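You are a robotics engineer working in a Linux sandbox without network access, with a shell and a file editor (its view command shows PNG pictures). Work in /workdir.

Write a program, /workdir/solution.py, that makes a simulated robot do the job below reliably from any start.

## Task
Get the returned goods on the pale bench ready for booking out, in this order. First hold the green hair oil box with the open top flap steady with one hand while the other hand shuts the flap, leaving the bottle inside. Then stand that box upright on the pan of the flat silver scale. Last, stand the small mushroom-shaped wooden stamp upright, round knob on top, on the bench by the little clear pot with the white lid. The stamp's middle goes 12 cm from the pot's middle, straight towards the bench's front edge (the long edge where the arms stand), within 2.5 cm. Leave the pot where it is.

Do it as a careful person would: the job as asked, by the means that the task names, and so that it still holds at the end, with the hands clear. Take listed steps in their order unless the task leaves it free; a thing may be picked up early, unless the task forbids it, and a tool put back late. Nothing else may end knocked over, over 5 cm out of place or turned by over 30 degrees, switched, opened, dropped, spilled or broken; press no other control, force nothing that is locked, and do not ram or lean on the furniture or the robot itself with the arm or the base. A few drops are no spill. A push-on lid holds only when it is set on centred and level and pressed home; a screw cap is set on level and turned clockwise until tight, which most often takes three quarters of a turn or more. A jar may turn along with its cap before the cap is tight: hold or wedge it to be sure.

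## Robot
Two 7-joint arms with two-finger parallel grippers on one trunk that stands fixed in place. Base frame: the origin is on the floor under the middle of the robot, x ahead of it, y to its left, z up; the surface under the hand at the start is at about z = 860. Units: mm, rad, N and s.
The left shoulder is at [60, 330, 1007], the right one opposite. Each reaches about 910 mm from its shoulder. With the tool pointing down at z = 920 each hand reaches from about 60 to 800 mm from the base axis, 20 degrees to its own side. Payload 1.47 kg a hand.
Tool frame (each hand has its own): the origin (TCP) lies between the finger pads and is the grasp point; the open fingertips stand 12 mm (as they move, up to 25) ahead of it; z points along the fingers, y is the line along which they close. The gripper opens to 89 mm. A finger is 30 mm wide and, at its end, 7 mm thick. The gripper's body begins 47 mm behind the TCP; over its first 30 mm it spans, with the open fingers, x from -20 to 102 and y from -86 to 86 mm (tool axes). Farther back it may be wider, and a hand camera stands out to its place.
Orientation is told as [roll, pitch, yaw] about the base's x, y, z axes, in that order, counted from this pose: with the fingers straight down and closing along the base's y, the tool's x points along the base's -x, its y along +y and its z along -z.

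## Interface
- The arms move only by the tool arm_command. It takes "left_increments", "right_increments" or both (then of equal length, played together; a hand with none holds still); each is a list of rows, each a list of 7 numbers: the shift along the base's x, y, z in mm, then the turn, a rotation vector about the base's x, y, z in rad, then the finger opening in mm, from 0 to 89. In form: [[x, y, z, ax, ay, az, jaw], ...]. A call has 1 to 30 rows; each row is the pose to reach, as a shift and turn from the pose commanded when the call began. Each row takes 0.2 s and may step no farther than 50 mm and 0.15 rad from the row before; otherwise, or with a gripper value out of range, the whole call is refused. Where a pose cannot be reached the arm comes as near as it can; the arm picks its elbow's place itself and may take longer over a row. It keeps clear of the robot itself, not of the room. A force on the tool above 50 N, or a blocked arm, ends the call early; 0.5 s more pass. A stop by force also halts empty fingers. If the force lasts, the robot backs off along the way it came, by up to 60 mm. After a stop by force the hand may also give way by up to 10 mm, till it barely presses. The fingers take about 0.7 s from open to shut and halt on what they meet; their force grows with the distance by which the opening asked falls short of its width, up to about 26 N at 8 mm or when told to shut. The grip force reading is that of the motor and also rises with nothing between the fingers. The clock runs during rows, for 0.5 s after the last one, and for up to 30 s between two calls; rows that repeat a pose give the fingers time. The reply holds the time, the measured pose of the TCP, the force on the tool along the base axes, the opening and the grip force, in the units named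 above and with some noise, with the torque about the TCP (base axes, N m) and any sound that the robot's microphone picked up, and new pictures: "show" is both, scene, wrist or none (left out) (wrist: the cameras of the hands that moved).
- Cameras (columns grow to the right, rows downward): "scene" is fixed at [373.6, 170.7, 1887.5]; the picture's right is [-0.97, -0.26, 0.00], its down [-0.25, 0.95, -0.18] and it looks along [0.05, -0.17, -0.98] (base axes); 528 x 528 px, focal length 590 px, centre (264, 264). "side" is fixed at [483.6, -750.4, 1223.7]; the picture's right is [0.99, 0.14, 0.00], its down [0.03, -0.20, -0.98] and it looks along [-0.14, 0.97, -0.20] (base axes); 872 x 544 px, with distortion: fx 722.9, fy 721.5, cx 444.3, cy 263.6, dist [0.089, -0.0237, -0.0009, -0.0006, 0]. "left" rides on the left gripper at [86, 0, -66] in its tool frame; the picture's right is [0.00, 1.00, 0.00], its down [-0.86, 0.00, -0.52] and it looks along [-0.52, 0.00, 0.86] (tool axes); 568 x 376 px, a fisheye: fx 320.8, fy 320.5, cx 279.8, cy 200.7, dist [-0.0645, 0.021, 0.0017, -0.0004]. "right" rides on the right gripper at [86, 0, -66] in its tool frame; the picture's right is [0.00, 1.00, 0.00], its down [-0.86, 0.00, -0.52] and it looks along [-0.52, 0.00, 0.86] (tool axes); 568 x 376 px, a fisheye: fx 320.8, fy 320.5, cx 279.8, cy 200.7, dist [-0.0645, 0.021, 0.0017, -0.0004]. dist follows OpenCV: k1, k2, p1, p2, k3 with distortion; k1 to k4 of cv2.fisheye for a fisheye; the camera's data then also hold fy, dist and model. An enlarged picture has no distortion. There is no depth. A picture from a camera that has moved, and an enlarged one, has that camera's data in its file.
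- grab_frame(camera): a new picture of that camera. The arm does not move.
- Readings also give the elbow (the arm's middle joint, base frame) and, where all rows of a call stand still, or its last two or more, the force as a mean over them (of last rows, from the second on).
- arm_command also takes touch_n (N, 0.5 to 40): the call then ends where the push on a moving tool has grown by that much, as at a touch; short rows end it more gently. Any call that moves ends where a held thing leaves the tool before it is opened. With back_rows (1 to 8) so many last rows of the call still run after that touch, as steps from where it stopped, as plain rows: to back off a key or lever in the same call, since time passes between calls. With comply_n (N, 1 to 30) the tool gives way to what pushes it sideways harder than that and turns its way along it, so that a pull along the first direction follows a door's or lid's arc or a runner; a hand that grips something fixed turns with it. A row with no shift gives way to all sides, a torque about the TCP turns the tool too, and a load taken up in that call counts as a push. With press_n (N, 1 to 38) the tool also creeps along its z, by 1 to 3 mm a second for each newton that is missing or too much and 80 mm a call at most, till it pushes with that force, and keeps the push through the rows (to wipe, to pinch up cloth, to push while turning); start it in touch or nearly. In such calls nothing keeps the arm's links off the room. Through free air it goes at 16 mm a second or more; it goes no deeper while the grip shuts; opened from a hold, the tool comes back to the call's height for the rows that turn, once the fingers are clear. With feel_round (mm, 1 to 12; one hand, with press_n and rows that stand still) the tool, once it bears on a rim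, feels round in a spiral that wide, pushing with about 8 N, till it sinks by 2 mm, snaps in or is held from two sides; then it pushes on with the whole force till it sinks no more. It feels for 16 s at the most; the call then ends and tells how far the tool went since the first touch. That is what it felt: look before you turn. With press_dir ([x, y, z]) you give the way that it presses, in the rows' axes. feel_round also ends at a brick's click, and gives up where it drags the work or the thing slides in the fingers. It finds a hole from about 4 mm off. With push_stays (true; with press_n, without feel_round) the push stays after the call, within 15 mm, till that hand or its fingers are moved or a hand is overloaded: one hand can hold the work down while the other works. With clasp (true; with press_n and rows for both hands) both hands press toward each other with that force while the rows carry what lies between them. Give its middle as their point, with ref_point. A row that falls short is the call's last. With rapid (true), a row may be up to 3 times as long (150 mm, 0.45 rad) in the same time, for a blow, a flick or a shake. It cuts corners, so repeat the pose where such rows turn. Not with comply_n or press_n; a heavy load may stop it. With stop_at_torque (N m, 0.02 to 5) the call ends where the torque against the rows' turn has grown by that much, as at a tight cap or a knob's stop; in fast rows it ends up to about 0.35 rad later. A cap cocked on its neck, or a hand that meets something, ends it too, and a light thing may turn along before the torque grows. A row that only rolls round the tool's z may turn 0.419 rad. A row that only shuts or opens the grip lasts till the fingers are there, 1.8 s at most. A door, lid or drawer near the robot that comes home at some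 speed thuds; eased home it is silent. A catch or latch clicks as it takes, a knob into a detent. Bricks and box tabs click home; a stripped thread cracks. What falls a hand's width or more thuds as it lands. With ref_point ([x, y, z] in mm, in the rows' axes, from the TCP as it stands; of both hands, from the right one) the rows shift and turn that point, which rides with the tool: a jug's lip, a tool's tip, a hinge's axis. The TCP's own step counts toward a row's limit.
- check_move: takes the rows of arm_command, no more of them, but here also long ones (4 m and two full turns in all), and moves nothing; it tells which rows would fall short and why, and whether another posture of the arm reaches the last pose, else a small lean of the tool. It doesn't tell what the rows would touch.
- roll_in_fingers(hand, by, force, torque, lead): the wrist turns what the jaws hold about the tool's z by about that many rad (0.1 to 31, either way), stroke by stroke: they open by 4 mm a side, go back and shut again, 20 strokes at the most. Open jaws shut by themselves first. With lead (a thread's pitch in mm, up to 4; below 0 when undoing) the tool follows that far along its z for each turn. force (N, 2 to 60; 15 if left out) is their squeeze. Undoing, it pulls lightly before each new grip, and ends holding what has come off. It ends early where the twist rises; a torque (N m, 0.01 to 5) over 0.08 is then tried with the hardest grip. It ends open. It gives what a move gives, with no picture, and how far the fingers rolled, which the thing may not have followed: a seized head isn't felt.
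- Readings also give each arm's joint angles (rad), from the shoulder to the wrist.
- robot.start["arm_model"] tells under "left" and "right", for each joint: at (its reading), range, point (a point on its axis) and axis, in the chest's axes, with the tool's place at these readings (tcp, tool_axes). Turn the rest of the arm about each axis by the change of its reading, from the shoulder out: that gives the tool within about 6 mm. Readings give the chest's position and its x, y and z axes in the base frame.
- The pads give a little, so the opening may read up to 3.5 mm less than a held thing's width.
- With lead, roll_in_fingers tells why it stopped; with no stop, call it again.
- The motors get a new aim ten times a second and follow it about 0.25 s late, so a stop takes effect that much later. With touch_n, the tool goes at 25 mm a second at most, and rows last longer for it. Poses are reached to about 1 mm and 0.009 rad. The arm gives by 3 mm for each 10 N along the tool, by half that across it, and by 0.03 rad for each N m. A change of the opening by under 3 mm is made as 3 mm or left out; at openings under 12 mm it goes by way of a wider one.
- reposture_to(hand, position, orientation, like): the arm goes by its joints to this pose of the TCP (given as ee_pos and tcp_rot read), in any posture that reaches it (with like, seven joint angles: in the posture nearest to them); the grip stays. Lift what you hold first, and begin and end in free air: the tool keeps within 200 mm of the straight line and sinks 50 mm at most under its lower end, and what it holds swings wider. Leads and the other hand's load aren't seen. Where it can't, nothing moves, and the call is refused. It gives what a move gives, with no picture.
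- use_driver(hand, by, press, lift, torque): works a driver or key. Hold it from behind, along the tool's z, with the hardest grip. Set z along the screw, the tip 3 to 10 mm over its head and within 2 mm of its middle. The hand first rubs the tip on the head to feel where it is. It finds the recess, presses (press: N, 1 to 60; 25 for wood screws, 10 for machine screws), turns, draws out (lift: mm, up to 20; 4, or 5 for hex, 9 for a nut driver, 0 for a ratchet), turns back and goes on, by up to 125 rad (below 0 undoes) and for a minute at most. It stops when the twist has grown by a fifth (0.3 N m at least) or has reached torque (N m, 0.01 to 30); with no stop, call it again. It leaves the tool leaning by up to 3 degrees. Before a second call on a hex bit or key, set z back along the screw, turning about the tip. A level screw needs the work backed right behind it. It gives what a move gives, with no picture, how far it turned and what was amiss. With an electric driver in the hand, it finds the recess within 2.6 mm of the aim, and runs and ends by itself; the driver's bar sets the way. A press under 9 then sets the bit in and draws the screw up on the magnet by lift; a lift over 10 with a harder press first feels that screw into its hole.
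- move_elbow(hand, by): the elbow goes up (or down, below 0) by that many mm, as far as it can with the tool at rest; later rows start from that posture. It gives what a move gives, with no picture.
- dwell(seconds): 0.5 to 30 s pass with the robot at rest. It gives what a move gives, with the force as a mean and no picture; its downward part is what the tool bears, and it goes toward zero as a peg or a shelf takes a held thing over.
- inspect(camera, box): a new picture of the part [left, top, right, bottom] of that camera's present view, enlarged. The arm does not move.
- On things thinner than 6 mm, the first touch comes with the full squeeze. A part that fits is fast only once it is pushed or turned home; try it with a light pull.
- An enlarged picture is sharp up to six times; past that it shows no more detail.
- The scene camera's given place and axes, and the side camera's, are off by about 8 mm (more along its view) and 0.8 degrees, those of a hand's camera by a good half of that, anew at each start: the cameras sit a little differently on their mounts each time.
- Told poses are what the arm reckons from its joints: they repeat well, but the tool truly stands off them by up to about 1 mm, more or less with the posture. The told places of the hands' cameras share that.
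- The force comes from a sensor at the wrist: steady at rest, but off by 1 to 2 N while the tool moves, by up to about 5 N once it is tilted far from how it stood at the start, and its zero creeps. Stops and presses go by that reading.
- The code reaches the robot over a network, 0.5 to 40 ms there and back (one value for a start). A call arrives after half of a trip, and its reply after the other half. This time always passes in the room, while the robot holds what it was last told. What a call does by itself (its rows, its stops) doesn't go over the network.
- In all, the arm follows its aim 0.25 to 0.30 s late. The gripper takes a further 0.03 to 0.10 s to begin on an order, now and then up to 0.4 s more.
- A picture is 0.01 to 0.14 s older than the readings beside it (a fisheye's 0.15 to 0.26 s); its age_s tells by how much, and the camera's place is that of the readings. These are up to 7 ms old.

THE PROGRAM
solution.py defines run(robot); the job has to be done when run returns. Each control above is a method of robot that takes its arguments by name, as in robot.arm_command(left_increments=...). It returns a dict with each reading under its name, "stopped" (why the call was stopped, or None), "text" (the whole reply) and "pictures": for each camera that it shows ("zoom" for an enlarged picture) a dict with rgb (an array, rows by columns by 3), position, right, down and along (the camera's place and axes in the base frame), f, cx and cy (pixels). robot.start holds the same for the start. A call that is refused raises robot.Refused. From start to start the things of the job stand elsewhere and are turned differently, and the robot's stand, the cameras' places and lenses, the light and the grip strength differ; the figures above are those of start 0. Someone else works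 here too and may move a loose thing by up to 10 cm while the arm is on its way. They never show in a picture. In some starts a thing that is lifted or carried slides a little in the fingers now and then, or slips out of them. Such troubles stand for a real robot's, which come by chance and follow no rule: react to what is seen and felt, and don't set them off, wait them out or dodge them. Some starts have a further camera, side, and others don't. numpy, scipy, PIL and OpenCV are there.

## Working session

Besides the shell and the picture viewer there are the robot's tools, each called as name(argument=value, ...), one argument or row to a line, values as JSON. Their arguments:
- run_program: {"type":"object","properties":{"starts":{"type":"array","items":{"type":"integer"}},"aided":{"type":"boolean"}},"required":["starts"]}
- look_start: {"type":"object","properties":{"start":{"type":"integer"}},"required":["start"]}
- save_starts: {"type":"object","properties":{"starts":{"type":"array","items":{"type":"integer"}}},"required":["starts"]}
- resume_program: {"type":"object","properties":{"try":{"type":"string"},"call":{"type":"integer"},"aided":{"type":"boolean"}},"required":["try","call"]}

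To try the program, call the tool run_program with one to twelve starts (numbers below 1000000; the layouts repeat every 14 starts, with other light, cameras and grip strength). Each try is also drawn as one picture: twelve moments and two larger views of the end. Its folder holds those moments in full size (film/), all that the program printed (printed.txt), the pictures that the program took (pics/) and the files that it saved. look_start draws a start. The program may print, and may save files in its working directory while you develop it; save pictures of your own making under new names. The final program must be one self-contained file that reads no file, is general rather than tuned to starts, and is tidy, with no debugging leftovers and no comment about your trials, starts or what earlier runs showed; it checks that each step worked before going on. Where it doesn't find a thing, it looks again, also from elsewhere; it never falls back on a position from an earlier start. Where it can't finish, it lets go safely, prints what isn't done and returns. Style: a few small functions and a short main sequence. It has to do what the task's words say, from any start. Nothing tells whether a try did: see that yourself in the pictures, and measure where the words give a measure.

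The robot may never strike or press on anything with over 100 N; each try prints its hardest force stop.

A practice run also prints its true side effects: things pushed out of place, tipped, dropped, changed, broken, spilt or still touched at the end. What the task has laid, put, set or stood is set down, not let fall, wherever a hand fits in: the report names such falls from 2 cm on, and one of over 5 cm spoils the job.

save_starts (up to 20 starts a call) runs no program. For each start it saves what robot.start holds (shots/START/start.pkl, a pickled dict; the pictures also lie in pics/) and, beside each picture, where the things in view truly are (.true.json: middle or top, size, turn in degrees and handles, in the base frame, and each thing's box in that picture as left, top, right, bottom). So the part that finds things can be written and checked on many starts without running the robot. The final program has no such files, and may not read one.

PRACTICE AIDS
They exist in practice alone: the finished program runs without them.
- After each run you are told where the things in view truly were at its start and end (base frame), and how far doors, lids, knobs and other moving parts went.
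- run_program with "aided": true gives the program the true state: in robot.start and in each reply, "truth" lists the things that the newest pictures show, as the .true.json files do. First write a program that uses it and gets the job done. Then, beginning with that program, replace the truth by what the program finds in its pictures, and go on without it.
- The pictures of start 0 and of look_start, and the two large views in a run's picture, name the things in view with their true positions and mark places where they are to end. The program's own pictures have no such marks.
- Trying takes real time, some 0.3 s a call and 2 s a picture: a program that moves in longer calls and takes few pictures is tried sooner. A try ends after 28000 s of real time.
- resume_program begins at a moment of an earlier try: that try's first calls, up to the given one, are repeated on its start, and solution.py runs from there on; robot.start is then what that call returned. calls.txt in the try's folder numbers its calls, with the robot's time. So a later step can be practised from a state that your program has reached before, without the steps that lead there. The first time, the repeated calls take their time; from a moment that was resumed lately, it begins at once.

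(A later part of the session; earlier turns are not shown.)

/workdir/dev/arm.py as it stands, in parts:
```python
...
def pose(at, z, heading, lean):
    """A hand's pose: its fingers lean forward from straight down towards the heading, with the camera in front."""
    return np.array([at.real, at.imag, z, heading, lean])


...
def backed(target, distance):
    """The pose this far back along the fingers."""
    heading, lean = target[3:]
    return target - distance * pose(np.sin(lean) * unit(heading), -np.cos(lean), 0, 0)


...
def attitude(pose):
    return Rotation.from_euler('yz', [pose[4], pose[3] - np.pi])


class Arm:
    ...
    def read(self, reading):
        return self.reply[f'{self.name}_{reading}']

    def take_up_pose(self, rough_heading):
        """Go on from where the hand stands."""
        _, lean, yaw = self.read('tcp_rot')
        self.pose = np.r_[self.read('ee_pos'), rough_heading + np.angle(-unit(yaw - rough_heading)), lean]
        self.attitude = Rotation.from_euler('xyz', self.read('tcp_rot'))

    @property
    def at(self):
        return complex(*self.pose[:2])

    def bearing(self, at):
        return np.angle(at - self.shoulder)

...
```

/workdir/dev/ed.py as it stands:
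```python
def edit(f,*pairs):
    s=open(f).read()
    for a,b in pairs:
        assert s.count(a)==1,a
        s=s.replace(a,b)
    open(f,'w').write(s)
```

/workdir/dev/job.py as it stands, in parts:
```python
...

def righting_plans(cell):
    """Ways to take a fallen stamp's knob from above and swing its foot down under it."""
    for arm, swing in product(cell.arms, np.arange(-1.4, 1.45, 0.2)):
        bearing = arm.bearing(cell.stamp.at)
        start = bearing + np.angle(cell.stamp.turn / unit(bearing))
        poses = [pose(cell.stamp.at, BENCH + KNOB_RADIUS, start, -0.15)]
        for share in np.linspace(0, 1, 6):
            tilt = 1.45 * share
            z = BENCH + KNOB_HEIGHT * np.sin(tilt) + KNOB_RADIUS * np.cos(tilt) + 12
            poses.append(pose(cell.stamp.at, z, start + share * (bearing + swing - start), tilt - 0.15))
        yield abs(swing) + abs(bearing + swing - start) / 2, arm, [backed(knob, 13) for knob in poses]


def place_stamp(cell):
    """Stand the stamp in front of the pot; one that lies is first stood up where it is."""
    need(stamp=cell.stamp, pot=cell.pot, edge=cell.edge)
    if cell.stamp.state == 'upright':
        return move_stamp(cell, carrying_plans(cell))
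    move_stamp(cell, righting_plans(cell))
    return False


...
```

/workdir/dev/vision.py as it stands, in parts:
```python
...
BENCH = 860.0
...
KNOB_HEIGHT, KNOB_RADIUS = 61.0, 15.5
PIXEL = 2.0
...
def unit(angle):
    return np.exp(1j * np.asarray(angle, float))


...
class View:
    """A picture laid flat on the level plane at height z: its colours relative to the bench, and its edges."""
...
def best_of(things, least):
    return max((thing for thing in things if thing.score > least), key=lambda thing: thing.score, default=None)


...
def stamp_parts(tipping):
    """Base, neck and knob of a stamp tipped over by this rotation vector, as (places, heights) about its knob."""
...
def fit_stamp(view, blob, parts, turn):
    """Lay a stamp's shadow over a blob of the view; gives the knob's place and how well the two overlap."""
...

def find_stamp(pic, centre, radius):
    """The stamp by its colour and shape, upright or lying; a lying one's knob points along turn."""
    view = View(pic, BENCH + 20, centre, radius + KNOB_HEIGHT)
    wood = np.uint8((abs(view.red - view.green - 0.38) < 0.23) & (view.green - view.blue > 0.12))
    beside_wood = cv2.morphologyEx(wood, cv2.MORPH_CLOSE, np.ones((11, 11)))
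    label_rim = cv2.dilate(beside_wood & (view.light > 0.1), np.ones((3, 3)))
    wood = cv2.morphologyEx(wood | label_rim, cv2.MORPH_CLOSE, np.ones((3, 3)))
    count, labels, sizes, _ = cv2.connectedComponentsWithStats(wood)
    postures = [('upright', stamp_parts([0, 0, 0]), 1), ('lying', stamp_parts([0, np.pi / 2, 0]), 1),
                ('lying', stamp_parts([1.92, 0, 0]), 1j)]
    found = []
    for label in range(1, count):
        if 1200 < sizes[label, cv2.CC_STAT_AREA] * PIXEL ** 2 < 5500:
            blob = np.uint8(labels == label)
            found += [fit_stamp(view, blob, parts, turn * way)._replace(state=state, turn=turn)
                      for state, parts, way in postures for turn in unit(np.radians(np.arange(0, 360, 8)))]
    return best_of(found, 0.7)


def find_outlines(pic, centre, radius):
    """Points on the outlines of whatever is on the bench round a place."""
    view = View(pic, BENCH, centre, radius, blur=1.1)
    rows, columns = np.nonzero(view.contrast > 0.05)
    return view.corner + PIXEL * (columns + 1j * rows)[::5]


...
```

View /workdir/v/a.png

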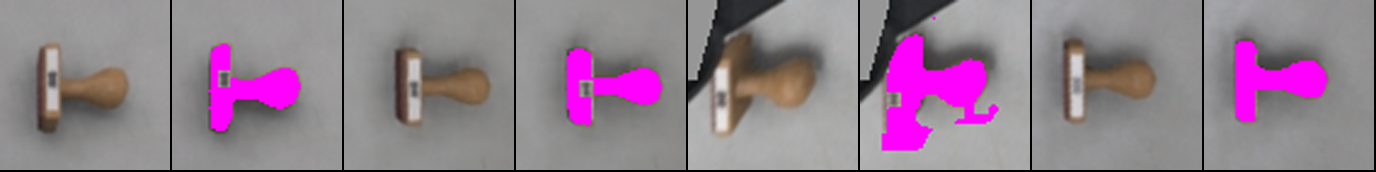

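```bash
cd /workdir && python3 - <<'E'
s=open('dev/vision.py').read()
a=s.index('def find_stamp'); b=s.index('def find_outlines')
s=s[:a]+'''def stamp_blobs(view):
    """Patches of a stamp's size and colour: of its wood alone, and with its red rubber and white label."""
    warm = abs(view.red - view.green - 0.38) < 0.23
    wood, with_rubber = (np.uint8(warm & (view.green - view.blue > least)) for least in (0.12, -0.1))
    label = cv2.dilate(with_rubber, np.ones((15, 15))) & (view.light > 0.12)
    for mask in (wood, cv2.morphologyEx(with_rubber | label, cv2.MORPH_CLOSE, np.ones((7, 7)))):
        count, numbers, sizes, _ = cv2.connectedComponentsWithStats(mask)
        yield from (np.uint8(numbers == number) for number in range(1, count)
                    if 1200 < sizes[number, cv2.CC_STAT_AREA] * PIXEL ** 2 < 5500)


def find_stamp(pic, centre, radius):
    """The stamp by its colour and shape, upright or lying; a lying one's knob points along turn."""
    view = View(pic, BENCH + 20, centre, radius + KNOB_HEIGHT)
    postures = [('upright', stamp_parts([0, 0, 0]), 1), ('lying', stamp_parts([0, np.pi / 2, 0]), 1),
                ('lying', stamp_parts([1.92, 0, 0]), 1j)]
    found = [fit_stamp(view, blob, parts, turn * way)._replace(state=state, turn=turn) for blob in stamp_blobs(view)
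             for state, parts, way in postures for turn in unit(np.radians(np.arange(0, 360, 8)))]
    return best_of([stamp for stamp in found if abs(stamp.at - centre) < radius], 0.7)


'''+s[b:]
open('dev/vision.py','w').write(s)
s=open('dev/job.py').read()
a=s.index('def righting_plans'); b=s.index('def place_stamp')
s=s[:a]+'''def righting_plans(cell):
    """Ways to take a fallen stamp's knob from above, turn it to suit the arm and swing its foot down under it."""
    at, tilts = cell.stamp.at, np.linspace(0, 1.5, 6)
    heights = BENCH + KNOB_HEIGHT * np.sin(tilts) + KNOB_RADIUS * np.cos(tilts) + np.linspace(24, 12, 6)
    for arm, swing, lean in product(cell.arms, np.arange(-1.2, 1.25, 0.2), (-0.25, 0)):
        start = arm.bearing(at) + np.angle(cell.stamp.turn / unit(arm.bearing(at)))
        heading = arm.bearing(at) + swing
        knobs = [pose(at, BENCH + KNOB_RADIUS, start, lean)]
        knobs += [pose(at, z, heading, lean + tilt) for z, tilt in zip(heights, tilts)]
        yield abs(swing) + abs(heading - start) / 2 + 2 * lean, arm, [backed(knob, 13) for knob in knobs]


'''+s[b:]
open('dev/job.py','w').write(s)
E
./build.sh vision.py consts.py arm.py job.py shim.py exp3.py; time python3 dev/t_replay.py find_stamp runs/017_* runs/018_start21*
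```

```text
89
0.79 0.81 tart211 147_right.png 1222 'upright' upright 1
0.80 0.82 tart211 014_right.png 1222 'upright' upright 1
0.82 0.8 tart211 061_right.png 1221 'upright' upright 1
0.82 0.82 tart213 016_right.png 1222 'upright' upright 1
0.83 0.81 tart215 130_right.png 1221 'upright' upright 1
0.83 0.83 tart211 152_right.png 1071 'upright' upright 1
0.83 0.8 tart211 135_right.png 1221 'upright' upright 1
0.83 0.84 tart215 015_right.png 1220 'upright' upright 1
0.83 0.84 tart147 148_right.png 1221 'upright' upright 1
0.83 0.84 tart212 140_right.png 1221 'upright' upright 1
changed: []
real	0m6.005s
user	0m11.091s
sys	0m0.297s
```

run_program(
  starts=[224,230,236],
  aided=true,
)

```text
start 224: the program ran to its end; ended at 387 s after 237 calls; force stops 0; side effects: none; picture: runs/025_start224/film.png
truly, at the start (base frame, mm): returned hair oil box middle [410.0, 100.0, 936.0], turned 0.0 degrees; hair oil box flap middle [410.0, 126.0, 1037.0], turned to 100.0 degrees (shut 0.0, open 160.0); check scale pan top [598.0, 250.0, 878.0], turned -90.0 degrees; rubber stamp middle [664.0, 35.0, 899.0], turned -90.0 degrees; bench front strip top [370.0, -50.0, 860.0], turned -90.0 degrees; hair oil flask middle [410.0, 100.0, 933.0], turned 0.0 degrees; sample pot lid middle [550.0, -190.0, 897.0], turned -90.0 degrees; sample pot middle [550.0, -190.0, 880.0], turned -90.0 degrees; check scale tare button middle [494.0, 195.0, 879.0], slid to -0.0 (shut 0.0, open 2.0)
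truly, at the end (base frame, mm): returned hair oil box middle [595.0, 257.0, 954.0], turned -24.0 degrees; hair oil box flap middle [594.0, 255.0, 1030.0], turned to -0.0 degrees (shut 0.0, open 160.0); check scale pan top [598.0, 250.0, 878.0], turned -90.0 degrees; rubber stamp middle [430.0, -191.0, 899.0], turned 53.0 degrees; bench front strip top [370.0, -50.0, 860.0], turned -90.0 degrees; hair oil flask middle [594.0, 257.0, 951.0], turned -25.0 degrees; check scale tare button middle [494.0, 195.0, 879.0], slid to -0.0 (shut 0.0, open 2.0); sample pot lid middle [550.0, -190.0, 897.0], turned -90.0 degrees; sample pot middle [550.0, -190.0, 880.0], turned -90.0 degrees; check scale middle [580.0, 250.0, 869.0], turned -90.0 degrees; return slip card middle [440.0, 500.0, 860.0], turned -90.0 degrees; old yellow offer ticket middle [580.0, 420.0, 860.0], turned -102.0 degrees
truly, parts that move: hair oil box flap turns from 0 (shut) to 160 (open) degrees: 100 at the start, -0 to 100 on the way, -0 at the end; check scale tare button slides from 0 (shut) to 2 (open) mm: -0 at the start, -0 to -0 on the way, -0 at the end; slate blue tester bottle pump slides from 0 (shut) to 8 (open) mm: -0 at the start, -0 to -0 on the way, -0 at the end; copper brown shampoo bottle pump slides from 0 (shut) to 8 (open) mm: -0 at the start, -0 to -0 on the way, -0 at the end; green print key slides from 0 (shut) to 4 (open) mm: -0 at the start, -0 to -0 on the way, -0 at the end; ticket station power switch turns from -8 (shut) to 8 (open) degrees: 8 at the start, 8 to 8 on the way, 8 at the end; ticket roll lid turns from 0 (shut) to 105 (open) degrees: -0 at the start, -0 to -0 on the way, -0 at the end
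shut_ weigh place! place! place Done.

start 230: the program ran to its end; ended at 289 s after 290 calls; force stops 0; side effects: stamp tipped; picture: runs/025_start230/film.png
truly, at the start (base frame, mm): returned hair oil box middle [410.0, 50.0, 936.0], turned 0.0 degrees; hair oil box flap middle [410.0, 76.0, 1037.0], turned to 100.0 degrees (shut 0.0, open 160.0); check scale pan top [598.0, 200.0, 878.0], turned -90.0 degrees; rubber stamp middle [614.0, -3.0, 899.0], turned -90.0 degrees; bench front strip top [370.0, -100.0, 860.0], turned -90.0 degrees; hair oil flask middle [410.0, 50.0, 933.0], turned 0.0 degrees; check scale tare button middle [494.0, 145.0, 879.0], slid to -0.0 (shut 0.0, open 2.0); check scale middle [580.0, 200.0, 869.0], turned -90.0 degrees
truly, at the end (base frame, mm): returned hair oil box middle [607.0, 209.0, 954.0], turned -25.0 degrees; hair oil box flap middle [606.0, 208.0, 1030.0], turned to -0.0 degrees (shut 0.0, open 160.0); check scale pan top [598.0, 200.0, 878.0], turned -90.0 degrees; rubber stamp middle [660.0, -3.0, 876.0], turned -90.0 degrees; bench front strip top [370.0, -100.0, 860.0], turned -90.0 degrees; sample pot lid middle [550.0, -240.0, 897.0], turned -90.0 degrees; hair oil flask middle [607.0, 209.0, 951.0], turned -26.0 degrees; check scale tare button middle [494.0, 145.0, 879.0], slid to -0.0 (shut 0.0, open 2.0); sample pot middle [550.0, -240.0, 880.0], turned -90.0 degrees; return slip card middle [440.0, 450.0, 860.0], turned -90.0 degrees; check scale middle [580.0, 200.0, 869.0], turned -90.0 degrees; old yellow offer ticket middle [580.0, 370.0, 860.0], turned -102.0 degrees
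truly, parts that move: hair oil box flap turns from 0 (shut) to 160 (open) degrees: 100 at the start, -0 to 100 on the way, -0 at the end; check scale tare button slides from 0 (shut) to 2 (open) mm: -0 at the start, -0 to -0 on the way, -0 at the end; copper brown shampoo bottle pump slides from 0 (shut) to 8 (open) mm: -0 at the start, -0 to -0 on the way, -0 at the end; slate blue tester bottle pump slides from 0 (shut) to 8 (open) mm: -0 at the start, -0 to -0 on the way, -0 at the end; green print key slides from 0 (shut) to 4 (open) mm: -0 at the start, -0 to -0 on the way, -0 at the end; ticket station power switch turns from -8 (shut) to 8 (open) degrees: 8 at the start, 8 to 8 on the way, 8 at the end; ticket roll lid turns from 0 (shut) to 105 (open) degrees: -0 at the start, -0 to -0 on the way, -0 at the end
shut_ weigh Trouble: no hand has the room and the reach to take the stamp.
Trouble: no hand has the room and the reach to take the stamp.
Trouble: no hand has the room and the reach to take the stamp.
Not done: standing the stamp by the pot.

start 236: the program ran to its end; ended at 374 s after 232 calls; force stops 0; side effects: none; picture: runs/025_start236/film.png
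truly, at the start (base frame, mm): returned hair oil box middle [460.0, 100.0, 936.0], turned 0.0 degrees; hair oil box flap middle [460.0, 126.0, 1037.0], turned to 100.0 degrees (shut 0.0, open 160.0); check scale pan top [648.0, 250.0, 878.0], turned -90.0 degrees; rubber stamp middle [715.0, 109.0, 899.0], turned -90.0 degrees; bench front strip top [420.0, -50.0, 860.0], turned -90.0 degrees; hair oil flask middle [460.0, 100.0, 933.0], turned 0.0 degrees; sample pot lid middle [600.0, -190.0, 897.0], turned -90.0 degrees; sample pot middle [600.0, -190.0, 880.0], turned -90.0 degrees; check scale tare button middle [544.0, 195.0, 879.0], slid to -0.0 (shut 0.0, open 2.0)
truly, at the end (base frame, mm): returned hair oil box middle [646.0, 248.0, 954.0], turned -96.0 degrees; hair oil box flap middle [644.0, 248.0, 1030.0], turned to -0.0 degrees (shut 0.0, open 160.0); check scale pan top [648.0, 250.0, 878.0], turned -90.0 degrees; rubber stamp middle [477.0, -188.0, 899.0], turned 47.0 degrees; bench front strip top [420.0, -50.0, 860.0], turned -90.0 degrees; check scale tare button middle [544.0, 195.0, 879.0], slid to -0.0 (shut 0.0, open 2.0); hair oil flask middle [648.0, 248.0, 951.0], turned -97.0 degrees; sample pot lid middle [600.0, -190.0, 897.0], turned -90.0 degrees; sample pot middle [600.0, -190.0, 880.0], turned -90.0 degrees; return slip card middle [490.0, 500.0, 860.0], turned -90.0 degrees; check scale middle [630.0, 250.0, 869.0], turned -90.0 degrees
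truly, parts that move: hair oil box flap turns from 0 (shut) to 160 (open) degrees: 100 at the start, -0 to 100 on the way, -0 at the end; check scale tare button slides from 0 (shut) to 2 (open) mm: -0 at the start, -0 to -0 on the way, -0 at the end; copper brown shampoo bottle pump slides from 0 (shut) to 8 (open) mm: -0 at the start, -0 to -0 on the way, -0 at the end; slate blue tester bottle pump slides from 0 (shut) to 8 (open) mm: -0 at the start, -0 to -0 on the way, -0 at the end; green print key slides from 0 (shut) to 4 (open) mm: -0 at the start, -0 to -0 on the way, -0 at the end; ticket roll lid turns from 0 (shut) to 105 (open) degrees: -0 at the start, -0 to -0 on the way, -0 at the end; ticket station power switch turns from -8 (shut) to 8 (open) degrees: 8 at the start, 8 to 8 on the way, 8 at the end
shut_ weigh place! place Done.
```

```bash
cd /workdir && python3 - <<'E'
import sys; sys.path.insert(0,'dev')
from ed import edit
edit('dev/arm.py',
('''        _, lean, yaw = self.read('tcp_rot')
        self.pose = np.r_[self.read('ee_pos'), rough_heading + np.angle(-unit(yaw - rough_heading)), lean]
        self.attitude = Rotation.from_euler('xyz', self.read('tcp_rot'))
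''','''        self.attitude = Rotation.from_euler('xyz', self.read('tcp_rot'))
        ahead = 1j * complex(*self.attitude.apply([0, 1, 0])[:2])
        heading = rough_heading + np.angle(ahead / unit(rough_heading))
        self.pose = np.r_[self.read('ee_pos'), heading, self.read('tcp_rot')[1]]
'''))
s=open('dev/job.py').read()
a=s.index("    at, tilts = cell.stamp.at"); b=s.index('def place_stamp')
s=s[:a]+'''    at = cell.stamp.at
    for arm, swing, lean in product(cell.arms, np.arange(-1.2, 1.25, 0.2), (-0.25, 0, 0.25)):
        start = arm.bearing(at) + np.angle(cell.stamp.turn / unit(arm.bearing(at)))
        heading = arm.bearing(at) + swing
        knobs = [pose(at, BENCH + KNOB_RADIUS, start, lean)]
        for tilt in np.linspace(0, min(1.5, 1.48 - lean), 6):
            z = BENCH + KNOB_HEIGHT * np.sin(tilt) + KNOB_RADIUS * np.cos(tilt) + 24 - 8 * tilt
            knobs.append(pose(at, z, heading, lean + tilt))
        yield abs(swing) + abs(heading - start) / 2 + 2 * lean, arm, [backed(knob, 13) for knob in knobs]


'''+s[b:]
open('dev/job.py','w').write(s)
E
./build.sh vision.py consts.py arm.py job.py shim.py exp3.py; python3 dev/lg.py runs/025_start224 2>/dev/null| awk '/STEP end weigh/{f=1} f{print}' | grep -E "STEP|\* rubber|STOP|j 26" | grep -v pic | cut -c1-125 | head -22
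```

```text
STEP end weigh_box True
STEP place_stamp
l 249.1 [594.54,38.33,888.1,-3.21,-0.25] j 26 at [594.8,39,888.4] F [-0.13,-0.09,0.4] w 31.2 18.5
* rubber stamp ([618,37,876],-93,89,None)
l 258.6 [586.9,43.99,938.04,-0.5,1.25] j 26 at [594.9,40.2,933] F [-0.6,-0.1,0] w 24.7 0.1 {t4} STOP 13 (left hand): the held
* rubber stamp ([583,47,876],58,89,None)
l 262.3 [594.9,40.2,890,-0.49,0.2] j 26 at [595.1,39.5,907.7] F [-0.2,-0.3,0.6] w 25.2 0.8 {t3} STOP 16 (left hand): force; t
* rubber stamp ([583,47,876],59,90,None)
* rubber stamp ([583,47,876],59,89,None)
STEP end place_stamp False
STEP place_stamp
l 296.3 [601.85,37.87,888.5,-0.56,0] j 26 at [601.8,38.4,888.7] F [-0.13,-0.2,0.12] w 31.2 18.3
* rubber stamp ([584,49,876],61,89,None)
l 302 [590.44,44.03,934.86,-0.49,1.5] j 26 at [590.1,47.1,944.2] F [0.4,0.1,-0.7] w 31.2 18.6 {t4} STOP 25 (left hand): the a
* rubber stamp ([598,42,921],62,9,None)
l 304.1 [590.1,47.1,899.2,-0.49,1.39] j 26 at [589.9,46.4,958.9] F [-0.3,-0.4,-0.3] w 31.2 19 {t3} STOP 4 (left hand): the ar
* rubber stamp ([598,41,936],62,9,None)
* rubber stamp ([582,25,899],66,0,None)
STEP end place_stamp False
STEP place_stamp
r 353.1 [583.58,26.17,918,1,0.55] j 26 at [583.6,27,916.5] F [0.32,-1.16,0.63] w 30.4 18.6
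* rubber stamp ([582,25,899],67,0,None)
```

run_program(
  starts=[230,234],
  aided=true,
)

```text
start 230: the program ran to its end; ended at 320 s after 228 calls; force stops 0; side effects: stamp tipped; picture: runs/026_start230/film.png
truly, at the start (base frame, mm): returned hair oil box middle [410.0, 50.0, 936.0], turned 0.0 degrees; hair oil box flap middle [410.0, 76.0, 1037.0], turned to 100.0 degrees (shut 0.0, open 160.0); check scale pan top [598.0, 200.0, 878.0], turned -90.0 degrees; rubber stamp middle [614.0, -3.0, 899.0], turned -90.0 degrees; bench front strip top [370.0, -100.0, 860.0], turned -90.0 degrees; hair oil flask middle [410.0, 50.0, 933.0], turned 0.0 degrees; check scale tare button middle [494.0, 145.0, 879.0], slid to -0.0 (shut 0.0, open 2.0); check scale middle [580.0, 200.0, 869.0], turned -90.0 degrees
truly, at the end (base frame, mm): returned hair oil box middle [606.0, 210.0, 954.0], turned -25.0 degrees; hair oil box flap middle [605.0, 208.0, 1030.0], turned to -0.0 degrees (shut 0.0, open 160.0); check scale pan top [598.0, 200.0, 878.0], turned -90.0 degrees; rubber stamp middle [610.0, -35.0, 876.0], turned 47.0 degrees; bench front strip top [370.0, -100.0, 860.0], turned -90.0 degrees; slate blue tester bottle pump middle [887.0, -140.0, 1054.0], slid to -0.0 (shut 0.0, open 8.0); sample pot lid middle [550.0, -240.0, 897.0], turned -90.0 degrees; sample pot middle [550.0, -240.0, 880.0], turned -90.0 degrees; hair oil flask middle [606.0, 211.0, 951.0], turned -25.0 degrees; slate blue tester bottle middle [890.0, -140.0, 948.0], turned -90.0 degrees; check scale tare button middle [494.0, 145.0, 879.0], slid to -0.0 (shut 0.0, open 2.0); ink pad middle [870.0, 30.0, 868.0], turned -90.0 degrees; check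 scale middle [580.0, 200.0, 869.0], turned -90.0 degrees; copper brown shampoo bottle middle [900.0, -270.0, 953.0], turned -90.0 degrees; green print key middle [765.0, 258.0, 933.0], slid to -0.0 (shut 0.0, open 4.0); return slip card middle [440.0, 450.0, 860.0], turned -90.0 degrees
truly, parts that move: hair oil box flap turns from 0 (shut) to 160 (open) degrees: 100 at the start, -0 to 100 on the way, -0 at the end; check scale tare button slides from 0 (shut) to 2 (open) mm: -0 at the start, -0 to -0 on the way, -0 at the end; copper brown shampoo bottle pump slides from 0 (shut) to 8 (open) mm: -0 at the start, -0 to -0 on the way, -0 at the end; slate blue tester bottle pump slides from 0 (shut) to 8 (open) mm: -0 at the start, -0 to -0 on the way, -0 at the end; green print key slides from 0 (shut) to 4 (open) mm: -0 at the start, -0 to -0 on the way, -0 at the end; ticket station power switch turns from -8 (shut) to 8 (open) degrees: 8 at the start, 8 to 8 on the way, 8 at the end; ticket roll lid turns from 0 (shut) to 105 (open) degrees: -0 at the start, -0 to -0 on the way, -0 at the end
shut_ weigh place! Trouble: the right arm was stopped on its way.
The right hand could not be moved clear: the right arm was stopped on its way.
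Trouble: the right arm was stopped on its way.
The right hand could not be moved clear: the right arm was stopped on its way.
Trouble: the right arm was stopped on its way.
The right hand could not be moved clear: the right arm was stopped on its way.
Not done: standing the stamp by the pot.

start 234: the program ran to its end; ended at 352 s after 229 calls; force stops 0; side effects: none; picture: runs/026_start234/film.png
truly, at the start (base frame, mm): returned hair oil box middle [410.0, 150.0, 936.0], turned 0.0 degrees; hair oil box flap middle [410.0, 176.0, 1037.0], turned to 100.0 degrees (shut 0.0, open 160.0); check scale pan top [598.0, 300.0, 878.0], turned -90.0 degrees; rubber stamp middle [703.0, 107.0, 899.0], turned -90.0 degrees; bench front strip top [370.0, 0.0, 860.0], turned -90.0 degrees; hair oil flask middle [410.0, 150.0, 933.0], turned 0.0 degrees; sample pot lid middle [550.0, -140.0, 897.0], turned -90.0 degrees; sample pot middle [550.0, -140.0, 880.0], turned -90.0 degrees; check scale tare button middle [494.0, 245.0, 879.0], slid to -0.0 (shut 0.0, open 2.0); check scale middle [580.0, 300.0, 869.0], turned -90.0 degrees
truly, at the end (base frame, mm): returned hair oil box middle [598.0, 300.0, 954.0], turned -26.0 degrees; hair oil box flap middle [598.0, 298.0, 1030.0], turned to -0.0 degrees (shut 0.0, open 160.0); check scale pan top [598.0, 300.0, 878.0], turned -90.0 degrees; rubber stamp middle [432.0, -139.0, 899.0], turned 60.0 degrees; bench front strip top [370.0, 0.0, 860.0], turned -90.0 degrees; check scale tare button middle [494.0, 245.0, 879.0], slid to -0.0 (shut 0.0, open 2.0); sample pot lid middle [550.0, -140.0, 897.0], turned -90.0 degrees; check scale middle [580.0, 300.0, 869.0], turned -90.0 degrees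; sample pot middle [550.0, -140.0, 880.0], turned -90.0 degrees; return slip card middle [440.0, 550.0, 860.0], turned -90.0 degrees; orange conditioner tube middle [660.0, -489.0, 963.0], turned -90.0 degrees; old yellow offer ticket middle [580.0, 470.0, 860.0], turned -102.0 degrees
truly, parts that move: hair oil box flap turns from 0 (shut) to 160 (open) degrees: 100 at the start, -0 to 100 on the way, -0 at the end; check scale tare button slides from 0 (shut) to 2 (open) mm: -0 at the start, -0 to -0 on the way, -0 at the end; copper brown shampoo bottle pump slides from 0 (shut) to 8 (open) mm: -0 at the start, -0 to -0 on the way, -0 at the end; slate blue tester bottle pump slides from 0 (shut) to 8 (open) mm: -0 at the start, -0 to -0 on the way, -0 at the end; green print key slides from 0 (shut) to 4 (open) mm: -0 at the start, -0 to -0 on the way, -0 at the end; ticket station power switch turns from -8 (shut) to 8 (open) degrees: 8 at the start, 8 to 8 on the way, 8 at the end; ticket roll lid turns from 0 (shut) to 105 (open) degrees: -0 at the start, -0 to -0 on the way, -0 at the end
shut_ weigh place! place Done.
```

```bash
cd /workdir && ls && wc -l dev/*.py && cat dev/consts.py && cat dev/arm.py
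```

```text
build.sh
cyc.py
dev
dist.py
mkexp.py
mont.py
old
pics
runs
shots
solution.py
start0
summ.py
tools_list.py
v
  162 dev/arm.py
   13 dev/consts.py
   17 dev/core0.py
   15 dev/data.py
    6 dev/ed.py
   40 dev/exp1.py
    8 dev/exp2.py
   35 dev/exp3.py
  317 dev/job.py
    6 dev/lg.py
   39 dev/shim.py
   13 dev/slides.py
   17 dev/t_close.py
   24 dev/t_replay.py
   13 dev/t_shots.py
   21 dev/t_wide.py
  263 dev/vision.py
 1009 total

SHOULDER = 60 + 330j
WIDE = 89.0
CLEAR = 1120.0
CAMERA = 86 + 66j
LOOK_DOWN = 0.545
FINGERTIP = 24.5
HAND_BALLS = np.array([(0, 36, 0, 16), (0, -36, 0, 16), (0, 60, -42, 22), (0, -60, -42, 22), (0, 18, -85, 38),
                       (0, -18, -85, 38), (0, 0, -140, 50), (0, 0, -200, 50), (-55, 0, -125, 28), (86, 0, -66, 24)])
WORK_CENTRE, WORK_RADIUS = 550 + 50j, 400
BOX_GRIP = BOX_HEIGHT - 25
STAMP_OFFSET = 120
ROUNDS = 14


class Failure(Exception):
    """The job cannot go on."""


def pose(at, z, heading, lean):
    """A hand's pose: its fingers lean forward from straight down towards the heading, with the camera in front."""
    return np.array([at.real, at.imag, z, heading, lean])


def between(start, poses, step, turn):
    """The poses in straight steps no longer than step (mm) and turn (rad)."""
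    rows = []
    for end in poses:
        change = end - start
        count = int(max(np.linalg.norm(change[:3]) / step, np.linalg.norm(change[3:]) / turn)) + 1
        rows += list(np.linspace(start, end, count + 1)[1:])
        start = end
    return rows


def backed(target, distance):
    """The pose this far back along the fingers."""
    heading, lean = target[3:]
    return target - distance * pose(np.sin(lean) * unit(heading), -np.cos(lean), 0, 0)


def way_in(target):
    """Poses that lead from the travelling height towards a pose, along the fingers."""
    far, middle, near = (backed(target, distance) for distance in (200, 120, 60))
    far[2], middle[2], near[2] = CLEAR, min(middle[2], CLEAR), min(near[2], CLEAR)
    return [far, middle, near]


def aligned(angle, near):
    """The angle, or the angle half a turn on, that lies nearest to another."""
    return near + (angle - near + np.pi / 2) % np.pi - np.pi / 2


def attitude(pose):
    return Rotation.from_euler('yz', [pose[4], pose[3] - np.pi])


class Arm:
    """One arm, steered by poses."""

    def __init__(self, robot, name):
        self.robot, self.name, self.reply = robot, name, robot.start
        self.side = 1 if name == 'left' else -1
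        self.shoulder = complex(SHOULDER.real, self.side * SHOULDER.imag)
        self.jaw, self.holding, self.rest_posture = WIDE, False, None
        self.take_up_pose(-2.5 * self.side)

    def read(self, reading):
        return self.reply[f'{self.name}_{reading}']

    def take_up_pose(self, rough_heading):
        """Go on from where the hand stands."""
        self.attitude = Rotation.from_euler('xyz', self.read('tcp_rot'))
        ahead = 1j * complex(*self.attitude.apply([0, 1, 0])[:2])
        heading = rough_heading + np.angle(ahead / unit(rough_heading))
        self.pose = np.r_[self.read('ee_pos'), heading, self.read('tcp_rot')[1]]

    @property
    def at(self):
        return complex(*self.pose[:2])

    def bearing(self, at):
        return np.angle(at - self.shoulder)

    def increments(self, rows):
        back = self.attitude.inv()
        return {f'{self.name}_increments': [
            np.r_[(row - self.pose)[:3], (attitude(row) * back).as_rotvec(), self.jaw].tolist() for row in rows]}

    def reaches(self, *poses):
        return 'short' not in self.robot.check_move(**self.increments(between(self.pose, poses, 500, 1.2)))['text']

    def play(self, rows, **options):
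        """Run the rows; False if something stopped them."""
        for first in range(0, len(rows), 30):
            batch = rows[first:first + 30]
            self.reply = self.robot.arm_command(**self.increments(batch), **options)
            self.pose, self.attitude = batch[-1], attitude(batch[-1])
            if self.reply['stopped'] or np.linalg.norm(self.pose[:3] - self.read('ee_pos')) > 15:
                self.take_up_pose(batch[len(batch) // 2][3])
                return False
        return True

    def move(self, *poses, step=40):
        if not self.play(between(self.pose, poses, step, 0.12)):
            raise Failure(f'the {self.name} arm was stopped on its way')

    def feel(self, *poses, force=3, step=5):
        """Move gently; False if the hand touched something or lost its load first."""
        return self.play(between(self.pose, poses, step, 0.08), touch_n=force)

    def height(self, z):
        return pose(self.at, z, *self.pose[3:])

    def grip(self, opening):
        """Set the fingers; True if something between them keeps them from that opening."""
        self.jaw = opening
        self.play([self.pose])
        self.holding = bool(self.read('width') > opening + 2)
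        return self.holding

    def load(self):
        """The downward pull on the hand at rest."""
        self.play([self.pose] * 2)
        return -self.read('mean force')[2]

    def picture(self):
        self.play([self.pose], show='wrist')
        return self.reply['pictures'][self.name]

    def set_down(self):
        """Lower what the hand holds until it rests on something, let go of it and back out."""
        if self.holding:
            self.feel(self.height(max(self.pose[2] - 45, BENCH + 30)), step=2)
        self.release()
        self.rise()

    def release(self):
        """Ease the grip first, so that the opening fingers drag nothing along."""
        self.grip(min(self.read('width') + 4, WIDE))
        self.grip(min(self.jaw + 25, WIDE))

    def rise(self):
        """Back out along the fingers to where the hand clears everything on the bench."""
        if self.pose[2] < CLEAR - 5:
            self.move(*way_in(self.pose)[::-1], step=25)

    def park(self):
        """Go to the arm's resting place, and there undo a flipped wrist or elbow, which would cut its reach."""
        self.rise()
        self.jaw = WIDE
        home = pose(complex(350, self.side * 290), 1200, -self.side * 0.2, LOOK_DOWN)
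        if np.allclose(home, self.pose):
            return
        self.move(home)
        self.rest_posture = self.rest_posture or list(self.read('joint angles'))
        if abs(np.subtract(self.read('joint angles'), self.rest_posture)).max() > 1.5:
            with suppress(self.robot.Refused):
                self.reply = self.robot.reposture_to(hand=self.name, position=self.read('ee_pos'),
                                                     orientation=self.read('tcp_rot'), like=self.rest_posture)
                self.take_up_pose(home[3])

    def hover(self, at, z=CLEAR):
        """Aim the camera at a place, from as nearly straight above as is in reach; False if none is."""
        self.rise()
        self.jaw = WIDE
        heading = self.bearing(at)
        for lean in LOOK_DOWN + np.array([0, 0.15, 0.3, 0.45]):
            camera = CAMERA * unit(lean)
            back = camera.real + (z + camera.imag - BENCH) * np.tan(lean - LOOK_DOWN)
            aim = pose(at - back * unit(heading), z, heading, lean)
            if self.reaches(aim):
                self.move(aim)
                return True
        return False
```

```bash
cd /workdir && cat dev/job.py
```

```text
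def need(**things):
    for name, thing in things.items():
        if not thing:
            raise Failure(f'the {name} was not found')


class Cell:
    """The two arms, and the things as last seen."""

    def __init__(self, robot):
        self.robot = robot
        self.left, self.right = self.arms = Arm(robot, 'left'), Arm(robot, 'right')
        self.edge = self.pot = self.stamp = self.scale = self.box = None
        self.close_ups = {}

    def other(self, arm):
        return self.right if arm is self.left else self.left

    def sightings(self, finder):
        """Rough finds of a thing, from one outlook after another."""
        for arm, outlook in ((None, None), (self.left, 600 + 250j), (self.right, 600 - 150j), (self.left, 400 + 50j)):
            self.right.park()
            self.left.park()
            if arm:
                arm.hover(outlook, CLEAR + 80)
            for camera in [arm.name] if arm else ['scene', 'left', 'right']:
                thing = finder(self.robot.grab_frame(camera=camera)['pictures'][camera], WORK_CENTRE, WORK_RADIUS)
                if thing:
                    yield thing

    def look_at(self, finder, thing, arm, aside):
        """Confirm and measure a thing from above where it is thought to be, or from a little aside."""
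        for _ in range(4):
            self.other(arm).park()
            if not arm.hover(thing.at + aside):
                arm = self.other(arm)
                continue
            self.close_ups[finder] = arm.picture()
            aim, thing = thing.at, finder(self.close_ups[finder], thing.at, 130)
            if not thing or abs(thing.at - aim) < 20:
                return thing
        return None

    def locate(self, finder, last, arm):
        guesses = chain([last] if last else [], self.sightings(finder))
        looks = (self.look_at(finder, guess, arm, aside) for guess in guesses for aside in (0, -60))
        return next(filter(None, looks), None)

    def survey(self):
        self.edge = self.edge or next(self.sightings(find_edge), None)
        self.pot = self.locate(find_pot, self.pot, self.right)
        self.stamp = self.locate(find_stamp, self.stamp, self.right)
        self.scale = self.locate(find_scale, self.scale, self.left)
        self.box = self.locate(find_box, self.box, self.left)
        need(box=self.box, scale=self.scale)
        on_scale = gap(self.box.at, self.scale, SCALE_LENGTH, SCALE_WIDTH) < 0
        self.box = self.box._replace(floor=PAN_TOP if on_scale else BENCH)

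    def steps_confirmed(self):
        """How many of the job's steps, in their order, the last survey shows to be done."""
        stamp_stands = self.stamp and self.pot and self.edge and self.stamp.state == 'upright'
        return [self.box.state == 'shut', abs(self.box.at - self.pan) < 25,
                bool(stamp_stands) and abs(self.stamp.at - self.stamp_goal) < 12, False].index(False)

    @property
    def pan(self):
        return self.scale.at + PAN * self.scale.turn

    @property
    def stamp_goal(self):
        return self.pot.at + STAMP_OFFSET * self.edge.turn

    def obstacles(self):
        """What the stamp and the hand that takes it must keep clear of, as (thing, length, width, top)."""
        return [(self.box, BOX_LENGTH, BOX_WIDTH, self.box.floor + BOX_HEIGHT),
                (self.scale, SCALE_LENGTH, SCALE_WIDTH, PAN_TOP),
                (self.pot, 2 * POT_RADIUS, 2 * POT_RADIUS, BENCH + POT_HEIGHT)]

    def clutter(self):
        """Anything else round the stamp, as one obstacle of many points and of a guessed height."""
        points = find_outlines(self.close_ups[find_stamp], self.stamp.at, 105)
        for known in [(self.stamp, 50, 70), *self.obstacles()]:
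            points = points[gap(points, *known[:3]) > 15]
        return [(Thing(points[:, None, None], 1, 0), 0, 0, BENCH + 110)]


def route(start, goal, obstacles, berth):
    """The places along the best way with one bend that keeps a berth from the obstacles."""
    spread = np.arange(-240, 241, 15)
    bends = ((start + goal) / 2 + spread + 1j * spread[:, None]).ravel()
    cost = 0.02 * abs(bends - (start + goal) / 2)
    for end in (start, goal):
        points = np.linspace(end, bends, 40)
        cost += abs(bends - end)
        for obstacle in obstacles:
            gaps = gap(points, *obstacle[:3])
            wanted = np.minimum(berth, gaps[0] + 0.2 * abs(points - end))
            cost += 0.05 * abs(bends - end) * np.mean(np.maximum(wanted - gaps, 0) ** 2, axis=0)
    return [start, bends[cost.argmin()], goal]


def room(poses, obstacles):
    """The least distance between the hand and the obstacles on a way through these poses."""
    x, y, z, heading, lean = np.array(between(poses[0], poses, 20, 0.2)).T[..., None]
    up, across, out, radius = HAND_BALLS.T
    places = x + 1j * y + unit(heading) * (up * np.cos(lean) + out * np.sin(lean) + 1j * across)
    heights = z + up * np.sin(lean) - out * np.cos(lean)
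    return min(np.min(np.hypot(gap(places, *shape).clip(0), (heights - top).clip(0)) - radius, initial=np.inf)
               for *shape, top in obstacles)


def choose(plans, obstacles, clutter):
    """Of (cost, arm, poses), the arm and poses that cost least, have room and are in reach."""
    rated = []
    for cost, arm, poses in plans:
        poses = way_in(poses[0]) + poses + way_in(poses[-1])[::-1]
        clearance = room(poses, obstacles)
        if clearance > -5:
            rated.append((cost + max(22 - clearance, 0) / 8 + max(15 - room(poses, clutter), 0) / 12, arm, poses))
    for _, arm, poses in sorted(rated, key=lambda plan: plan[0]):
        if arm.reaches(*poses):
            return arm, poses[3:-3]
    raise Failure('no hand has the room and the reach to take the stamp')


def approach(arm, eye, finder, thing, grip):
    """Bring a hand up to a thing, looking again at every stage; False if the thing is no longer where it was."""
    for stage, step in zip(way_in(grip), (40, 25, 25)):
        arm.move(stage, step=step)
        seen = finder(eye.picture(), thing.at, 50)
        if not seen or seen.state != thing.state or abs(seen.at - thing.at) > 15:
            arm.rise()
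            return False
    return True


def hold_pose(box):
    """From the front, with the fingers on the box's narrow sides and the camera clear of its top."""
    return pose(box.at - 13j * box.turn, box.floor + 70, np.angle(1j * box.turn), 1.31)


def flap_sweep(box, arm):
    """Poses that take the shut fingers down behind the flap and fold it forward over the opening."""
    hinge, top = 1j * box.turn, box.floor + BOX_HEIGHT + FINGERTIP
    heading = aligned(np.angle(box.turn), arm.bearing(box.at))
    arc = [(BOX_WIDTH / 2 + 8 - 33 * np.cos(angle), 1 + 33 * np.sin(angle)) for angle in np.radians(range(100, 20, -15))]
    return [pose(box.at + out * hinge, top + up, heading, 0) for out, up in [(62, CLEAR - top), (62, 25), *arc, (-8, 11)]]


def press_flap(box, arm):
    """Fold the flap down; True once the fingers feel it level with the box's top."""
    sweep, level = flap_sweep(box, arm), box.floor + BOX_HEIGHT + FINGERTIP + 1
    arm.jaw = 0
    arm.move(sweep[0])
    arm.feel(*sweep[1:], force=7)
    for force in (6, 10, 14):
        arm.feel(arm.height(level - 8), force=force, step=1)
        if abs(arm.read('ee_pos')[2] - level) < 2.5 and abs(arm.at - box.at) < BOX_WIDTH / 2:
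            return True
        arm.move(arm.height(level + 12), sweep[-1], step=5)
    return False


def shut_flap(cell):
    """Hold the box with one hand while the other shuts its flap."""
    box = cell.box
    holders = [arm for arm in sorted(cell.arms, key=lambda arm: arm.side * box.turn.real)
               if arm.reaches(*way_in(hold_pose(box)), hold_pose(box))
               and cell.other(arm).reaches(*flap_sweep(box, cell.other(arm)))]
    if not holders:
        raise Failure('the hands cannot both reach the box')
    holder, pusher = holders[0], cell.other(holders[0])
    holder.park()
    if not (pusher.hover(box.at) and approach(holder, pusher, partial(find_box, floors=[box.floor]), box, hold_pose(box))):
        return False
    shut = holder.feel(hold_pose(box)) and holder.grip(BOX_LENGTH - 6) and press_flap(box, pusher)
    pusher.rise()
    holder.release()
    holder.rise()
    return shut


def take_box(arm, floor):
    """Slide the fingers down over the box's top and grip its broad faces, lightly enough not to crush it."""
    arm.feel(arm.height(floor + BOX_GRIP), step=3)
    return arm.grip(BOX_WIDTH - 6)


def box_stages(cell, arm):
    """Short steps to the pan, low over what is below, with the fingers ahead of and behind the box.

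    A dip ahead of the scale's rim makes a box that has slid down in the fingers touch the bench there.
    """
    button = cell.scale._replace(at=cell.scale.at + TARE * cell.scale.turn)
    obstacles = [(thing, size, size) for thing, size in ((button, 18), (cell.stamp, 62), (cell.pot, 51)) if thing]
    way, stages = route(arm.at, cell.pan, obstacles, 55), [arm.pose]
    for start, end in zip(way, way[1:]):
        heading = aligned(np.angle(1j * (end - start)), (stages[-1][3] + arm.bearing(end)) / 2)
        places = np.linspace(start, end, int(abs(end - start) / 25) + 2)
        for place, following in zip(places, np.r_[places[1:], end]):
            over_scale = min(gap(np.array([place, following]), cell.scale, SCALE_LENGTH, SCALE_WIDTH)) < 45
            stage = pose(place, (PAN_TOP if over_scale else BENCH) + BOX_GRIP + 16, heading, 0)
            if len(stages) > 1 and stage[2] > stages[-1][2]:
                stages.append(stages[-1] - pose(0j, 12, 0, 0))
            stages.append(stage)
    return [arm.height(stages[1][2])] + stages[1:]


def carry_box(arm, stages, empty):
    """Go through the stages, feeling the box's weight after each and taking it again where it has slid down."""
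    slips = 0
    arm.move(stages[0], step=5)
    for stage in stages:
        if not arm.feel(stage):
            return False
        while arm.load() < empty + 1:
            slips += 1
            arm.grip(BOX_WIDTH + 4)
            if slips > 4 or not take_box(arm, BENCH):
                return False
            arm.move(stage, step=5)
    return True


def weigh_box(cell):
    """Stand the shut box on the scale's pan."""
    box = cell.box
    arm = min(cell.arms, key=lambda arm: max(abs(at - arm.shoulder) for at in (box.at, cell.pan)))
    grip = pose(box.at, box.floor + BOX_GRIP, aligned(np.angle(box.turn), arm.bearing(box.at)), 0)
    cell.other(arm).park()
    arm.jaw = BOX_WIDTH + 35
    if not approach(arm, arm, partial(find_box, floors=[box.floor]), box, grip):
        return False
    empty = arm.load()
    carried = take_box(arm, box.floor) and carry_box(arm, box_stages(cell, arm), empty)
    cell.box = box._replace(at=arm.at)
    arm.set_down()
    return carried


def move_stamp(cell, plans):
    """Take the stamp by its knob, lead it through the poses of the best plan and set it down."""
    arm, (grip, *carry) = choose(plans, cell.obstacles(), cell.clutter())
    cell.other(arm).park()
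    arm.jaw = 66
    if not approach(arm, arm, find_stamp, cell.stamp, grip):
        return False
    carried = (arm.feel(grip) and arm.grip(2 * KNOB_RADIUS - 5)
               and arm.feel(arm.height(carry[0][2]), *carry[1:], force=4))
    cell.stamp = cell.stamp._replace(at=arm.at)
    arm.set_down()
    return carried


def carrying_plans(cell):
    """Ways to carry the upright stamp to its place, low over the bench and as nearly along the fingers as may be."""
    way, z = route(cell.stamp.at, cell.stamp_goal, cell.obstacles(), 55), BENCH + KNOB_HEIGHT - 3
    for arm, swing, lean in product(cell.arms, np.arange(-0.8, 0.85, 0.1), (0.2, 0.35, 0.55, 0.8, 1)):
        headings = arm.bearing(np.array(way)) + swing
        askew = abs(np.sin(headings - np.angle(way[-1] - way[0]))).mean()
        poses = [pose(at, z + 14, heading, lean) for at, heading in zip(way, headings)]
        yield askew + 0.5 * abs(swing) + abs(lean - 0.55), arm, [pose(way[0], z, headings[0], lean), *poses]


def righting_plans(cell):
    """Ways to take a fallen stamp's knob from above, turn it to suit the arm and swing its foot down under it."""
    at = cell.stamp.at
    for arm, swing, lean in product(cell.arms, np.arange(-1.2, 1.25, 0.2), (-0.25, 0, 0.25)):
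        start = arm.bearing(at) + np.angle(cell.stamp.turn / unit(arm.bearing(at)))
        heading = arm.bearing(at) + swing
        knobs = [pose(at, BENCH + KNOB_RADIUS, start, lean)]
        for tilt in np.linspace(0, min(1.5, 1.48 - lean), 6):
            z = BENCH + KNOB_HEIGHT * np.sin(tilt) + KNOB_RADIUS * np.cos(tilt) + 24 - 8 * tilt
            knobs.append(pose(at, z, heading, lean + tilt))
        yield abs(swing) + abs(heading - start) / 2 + 2 * lean, arm, [backed(knob, 13) for knob in knobs]


def place_stamp(cell):
    """Stand the stamp in front of the pot; one that lies is first stood up where it is."""
    need(stamp=cell.stamp, pot=cell.pot, edge=cell.edge)
    if cell.stamp.state == 'upright':
        return move_stamp(cell, carrying_plans(cell))
    move_stamp(cell, righting_plans(cell))
    return False


def let_go(cell):
    for arm in sorted(cell.arms, key=lambda arm: arm.holding):
        try:
            if arm.holding:
                arm.set_down()
            arm.park()
        except (Failure, cell.robot.Refused) as trouble:
            print(f'The {arm.name} hand could not be moved clear: {trouble}.')


def run(robot):
    steps = [(shut_flap, "shutting the box's flap"), (weigh_box, 'standing the box on the scale'),
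             (place_stamp, 'standing the stamp by the pot')]
    cell, done, failures = Cell(robot), 0, 0
    for rounds_left in range(ROUNDS, -1, -1):
        try:
            cell.survey()
            done = min(done, cell.steps_confirmed())
            if done == len(steps) or not rounds_left:
                break
            done += steps[done][0](cell)
        except (Failure, robot.Refused) as trouble:
            print(f'Trouble: {trouble}.')
            failures += 1
            if failures == 3:
                break
            let_go(cell)
    let_go(cell)
    print('Not done: ' + ', '.join(name for _, name in steps[done:]) + '.' if steps[done:] else 'Done.')
```

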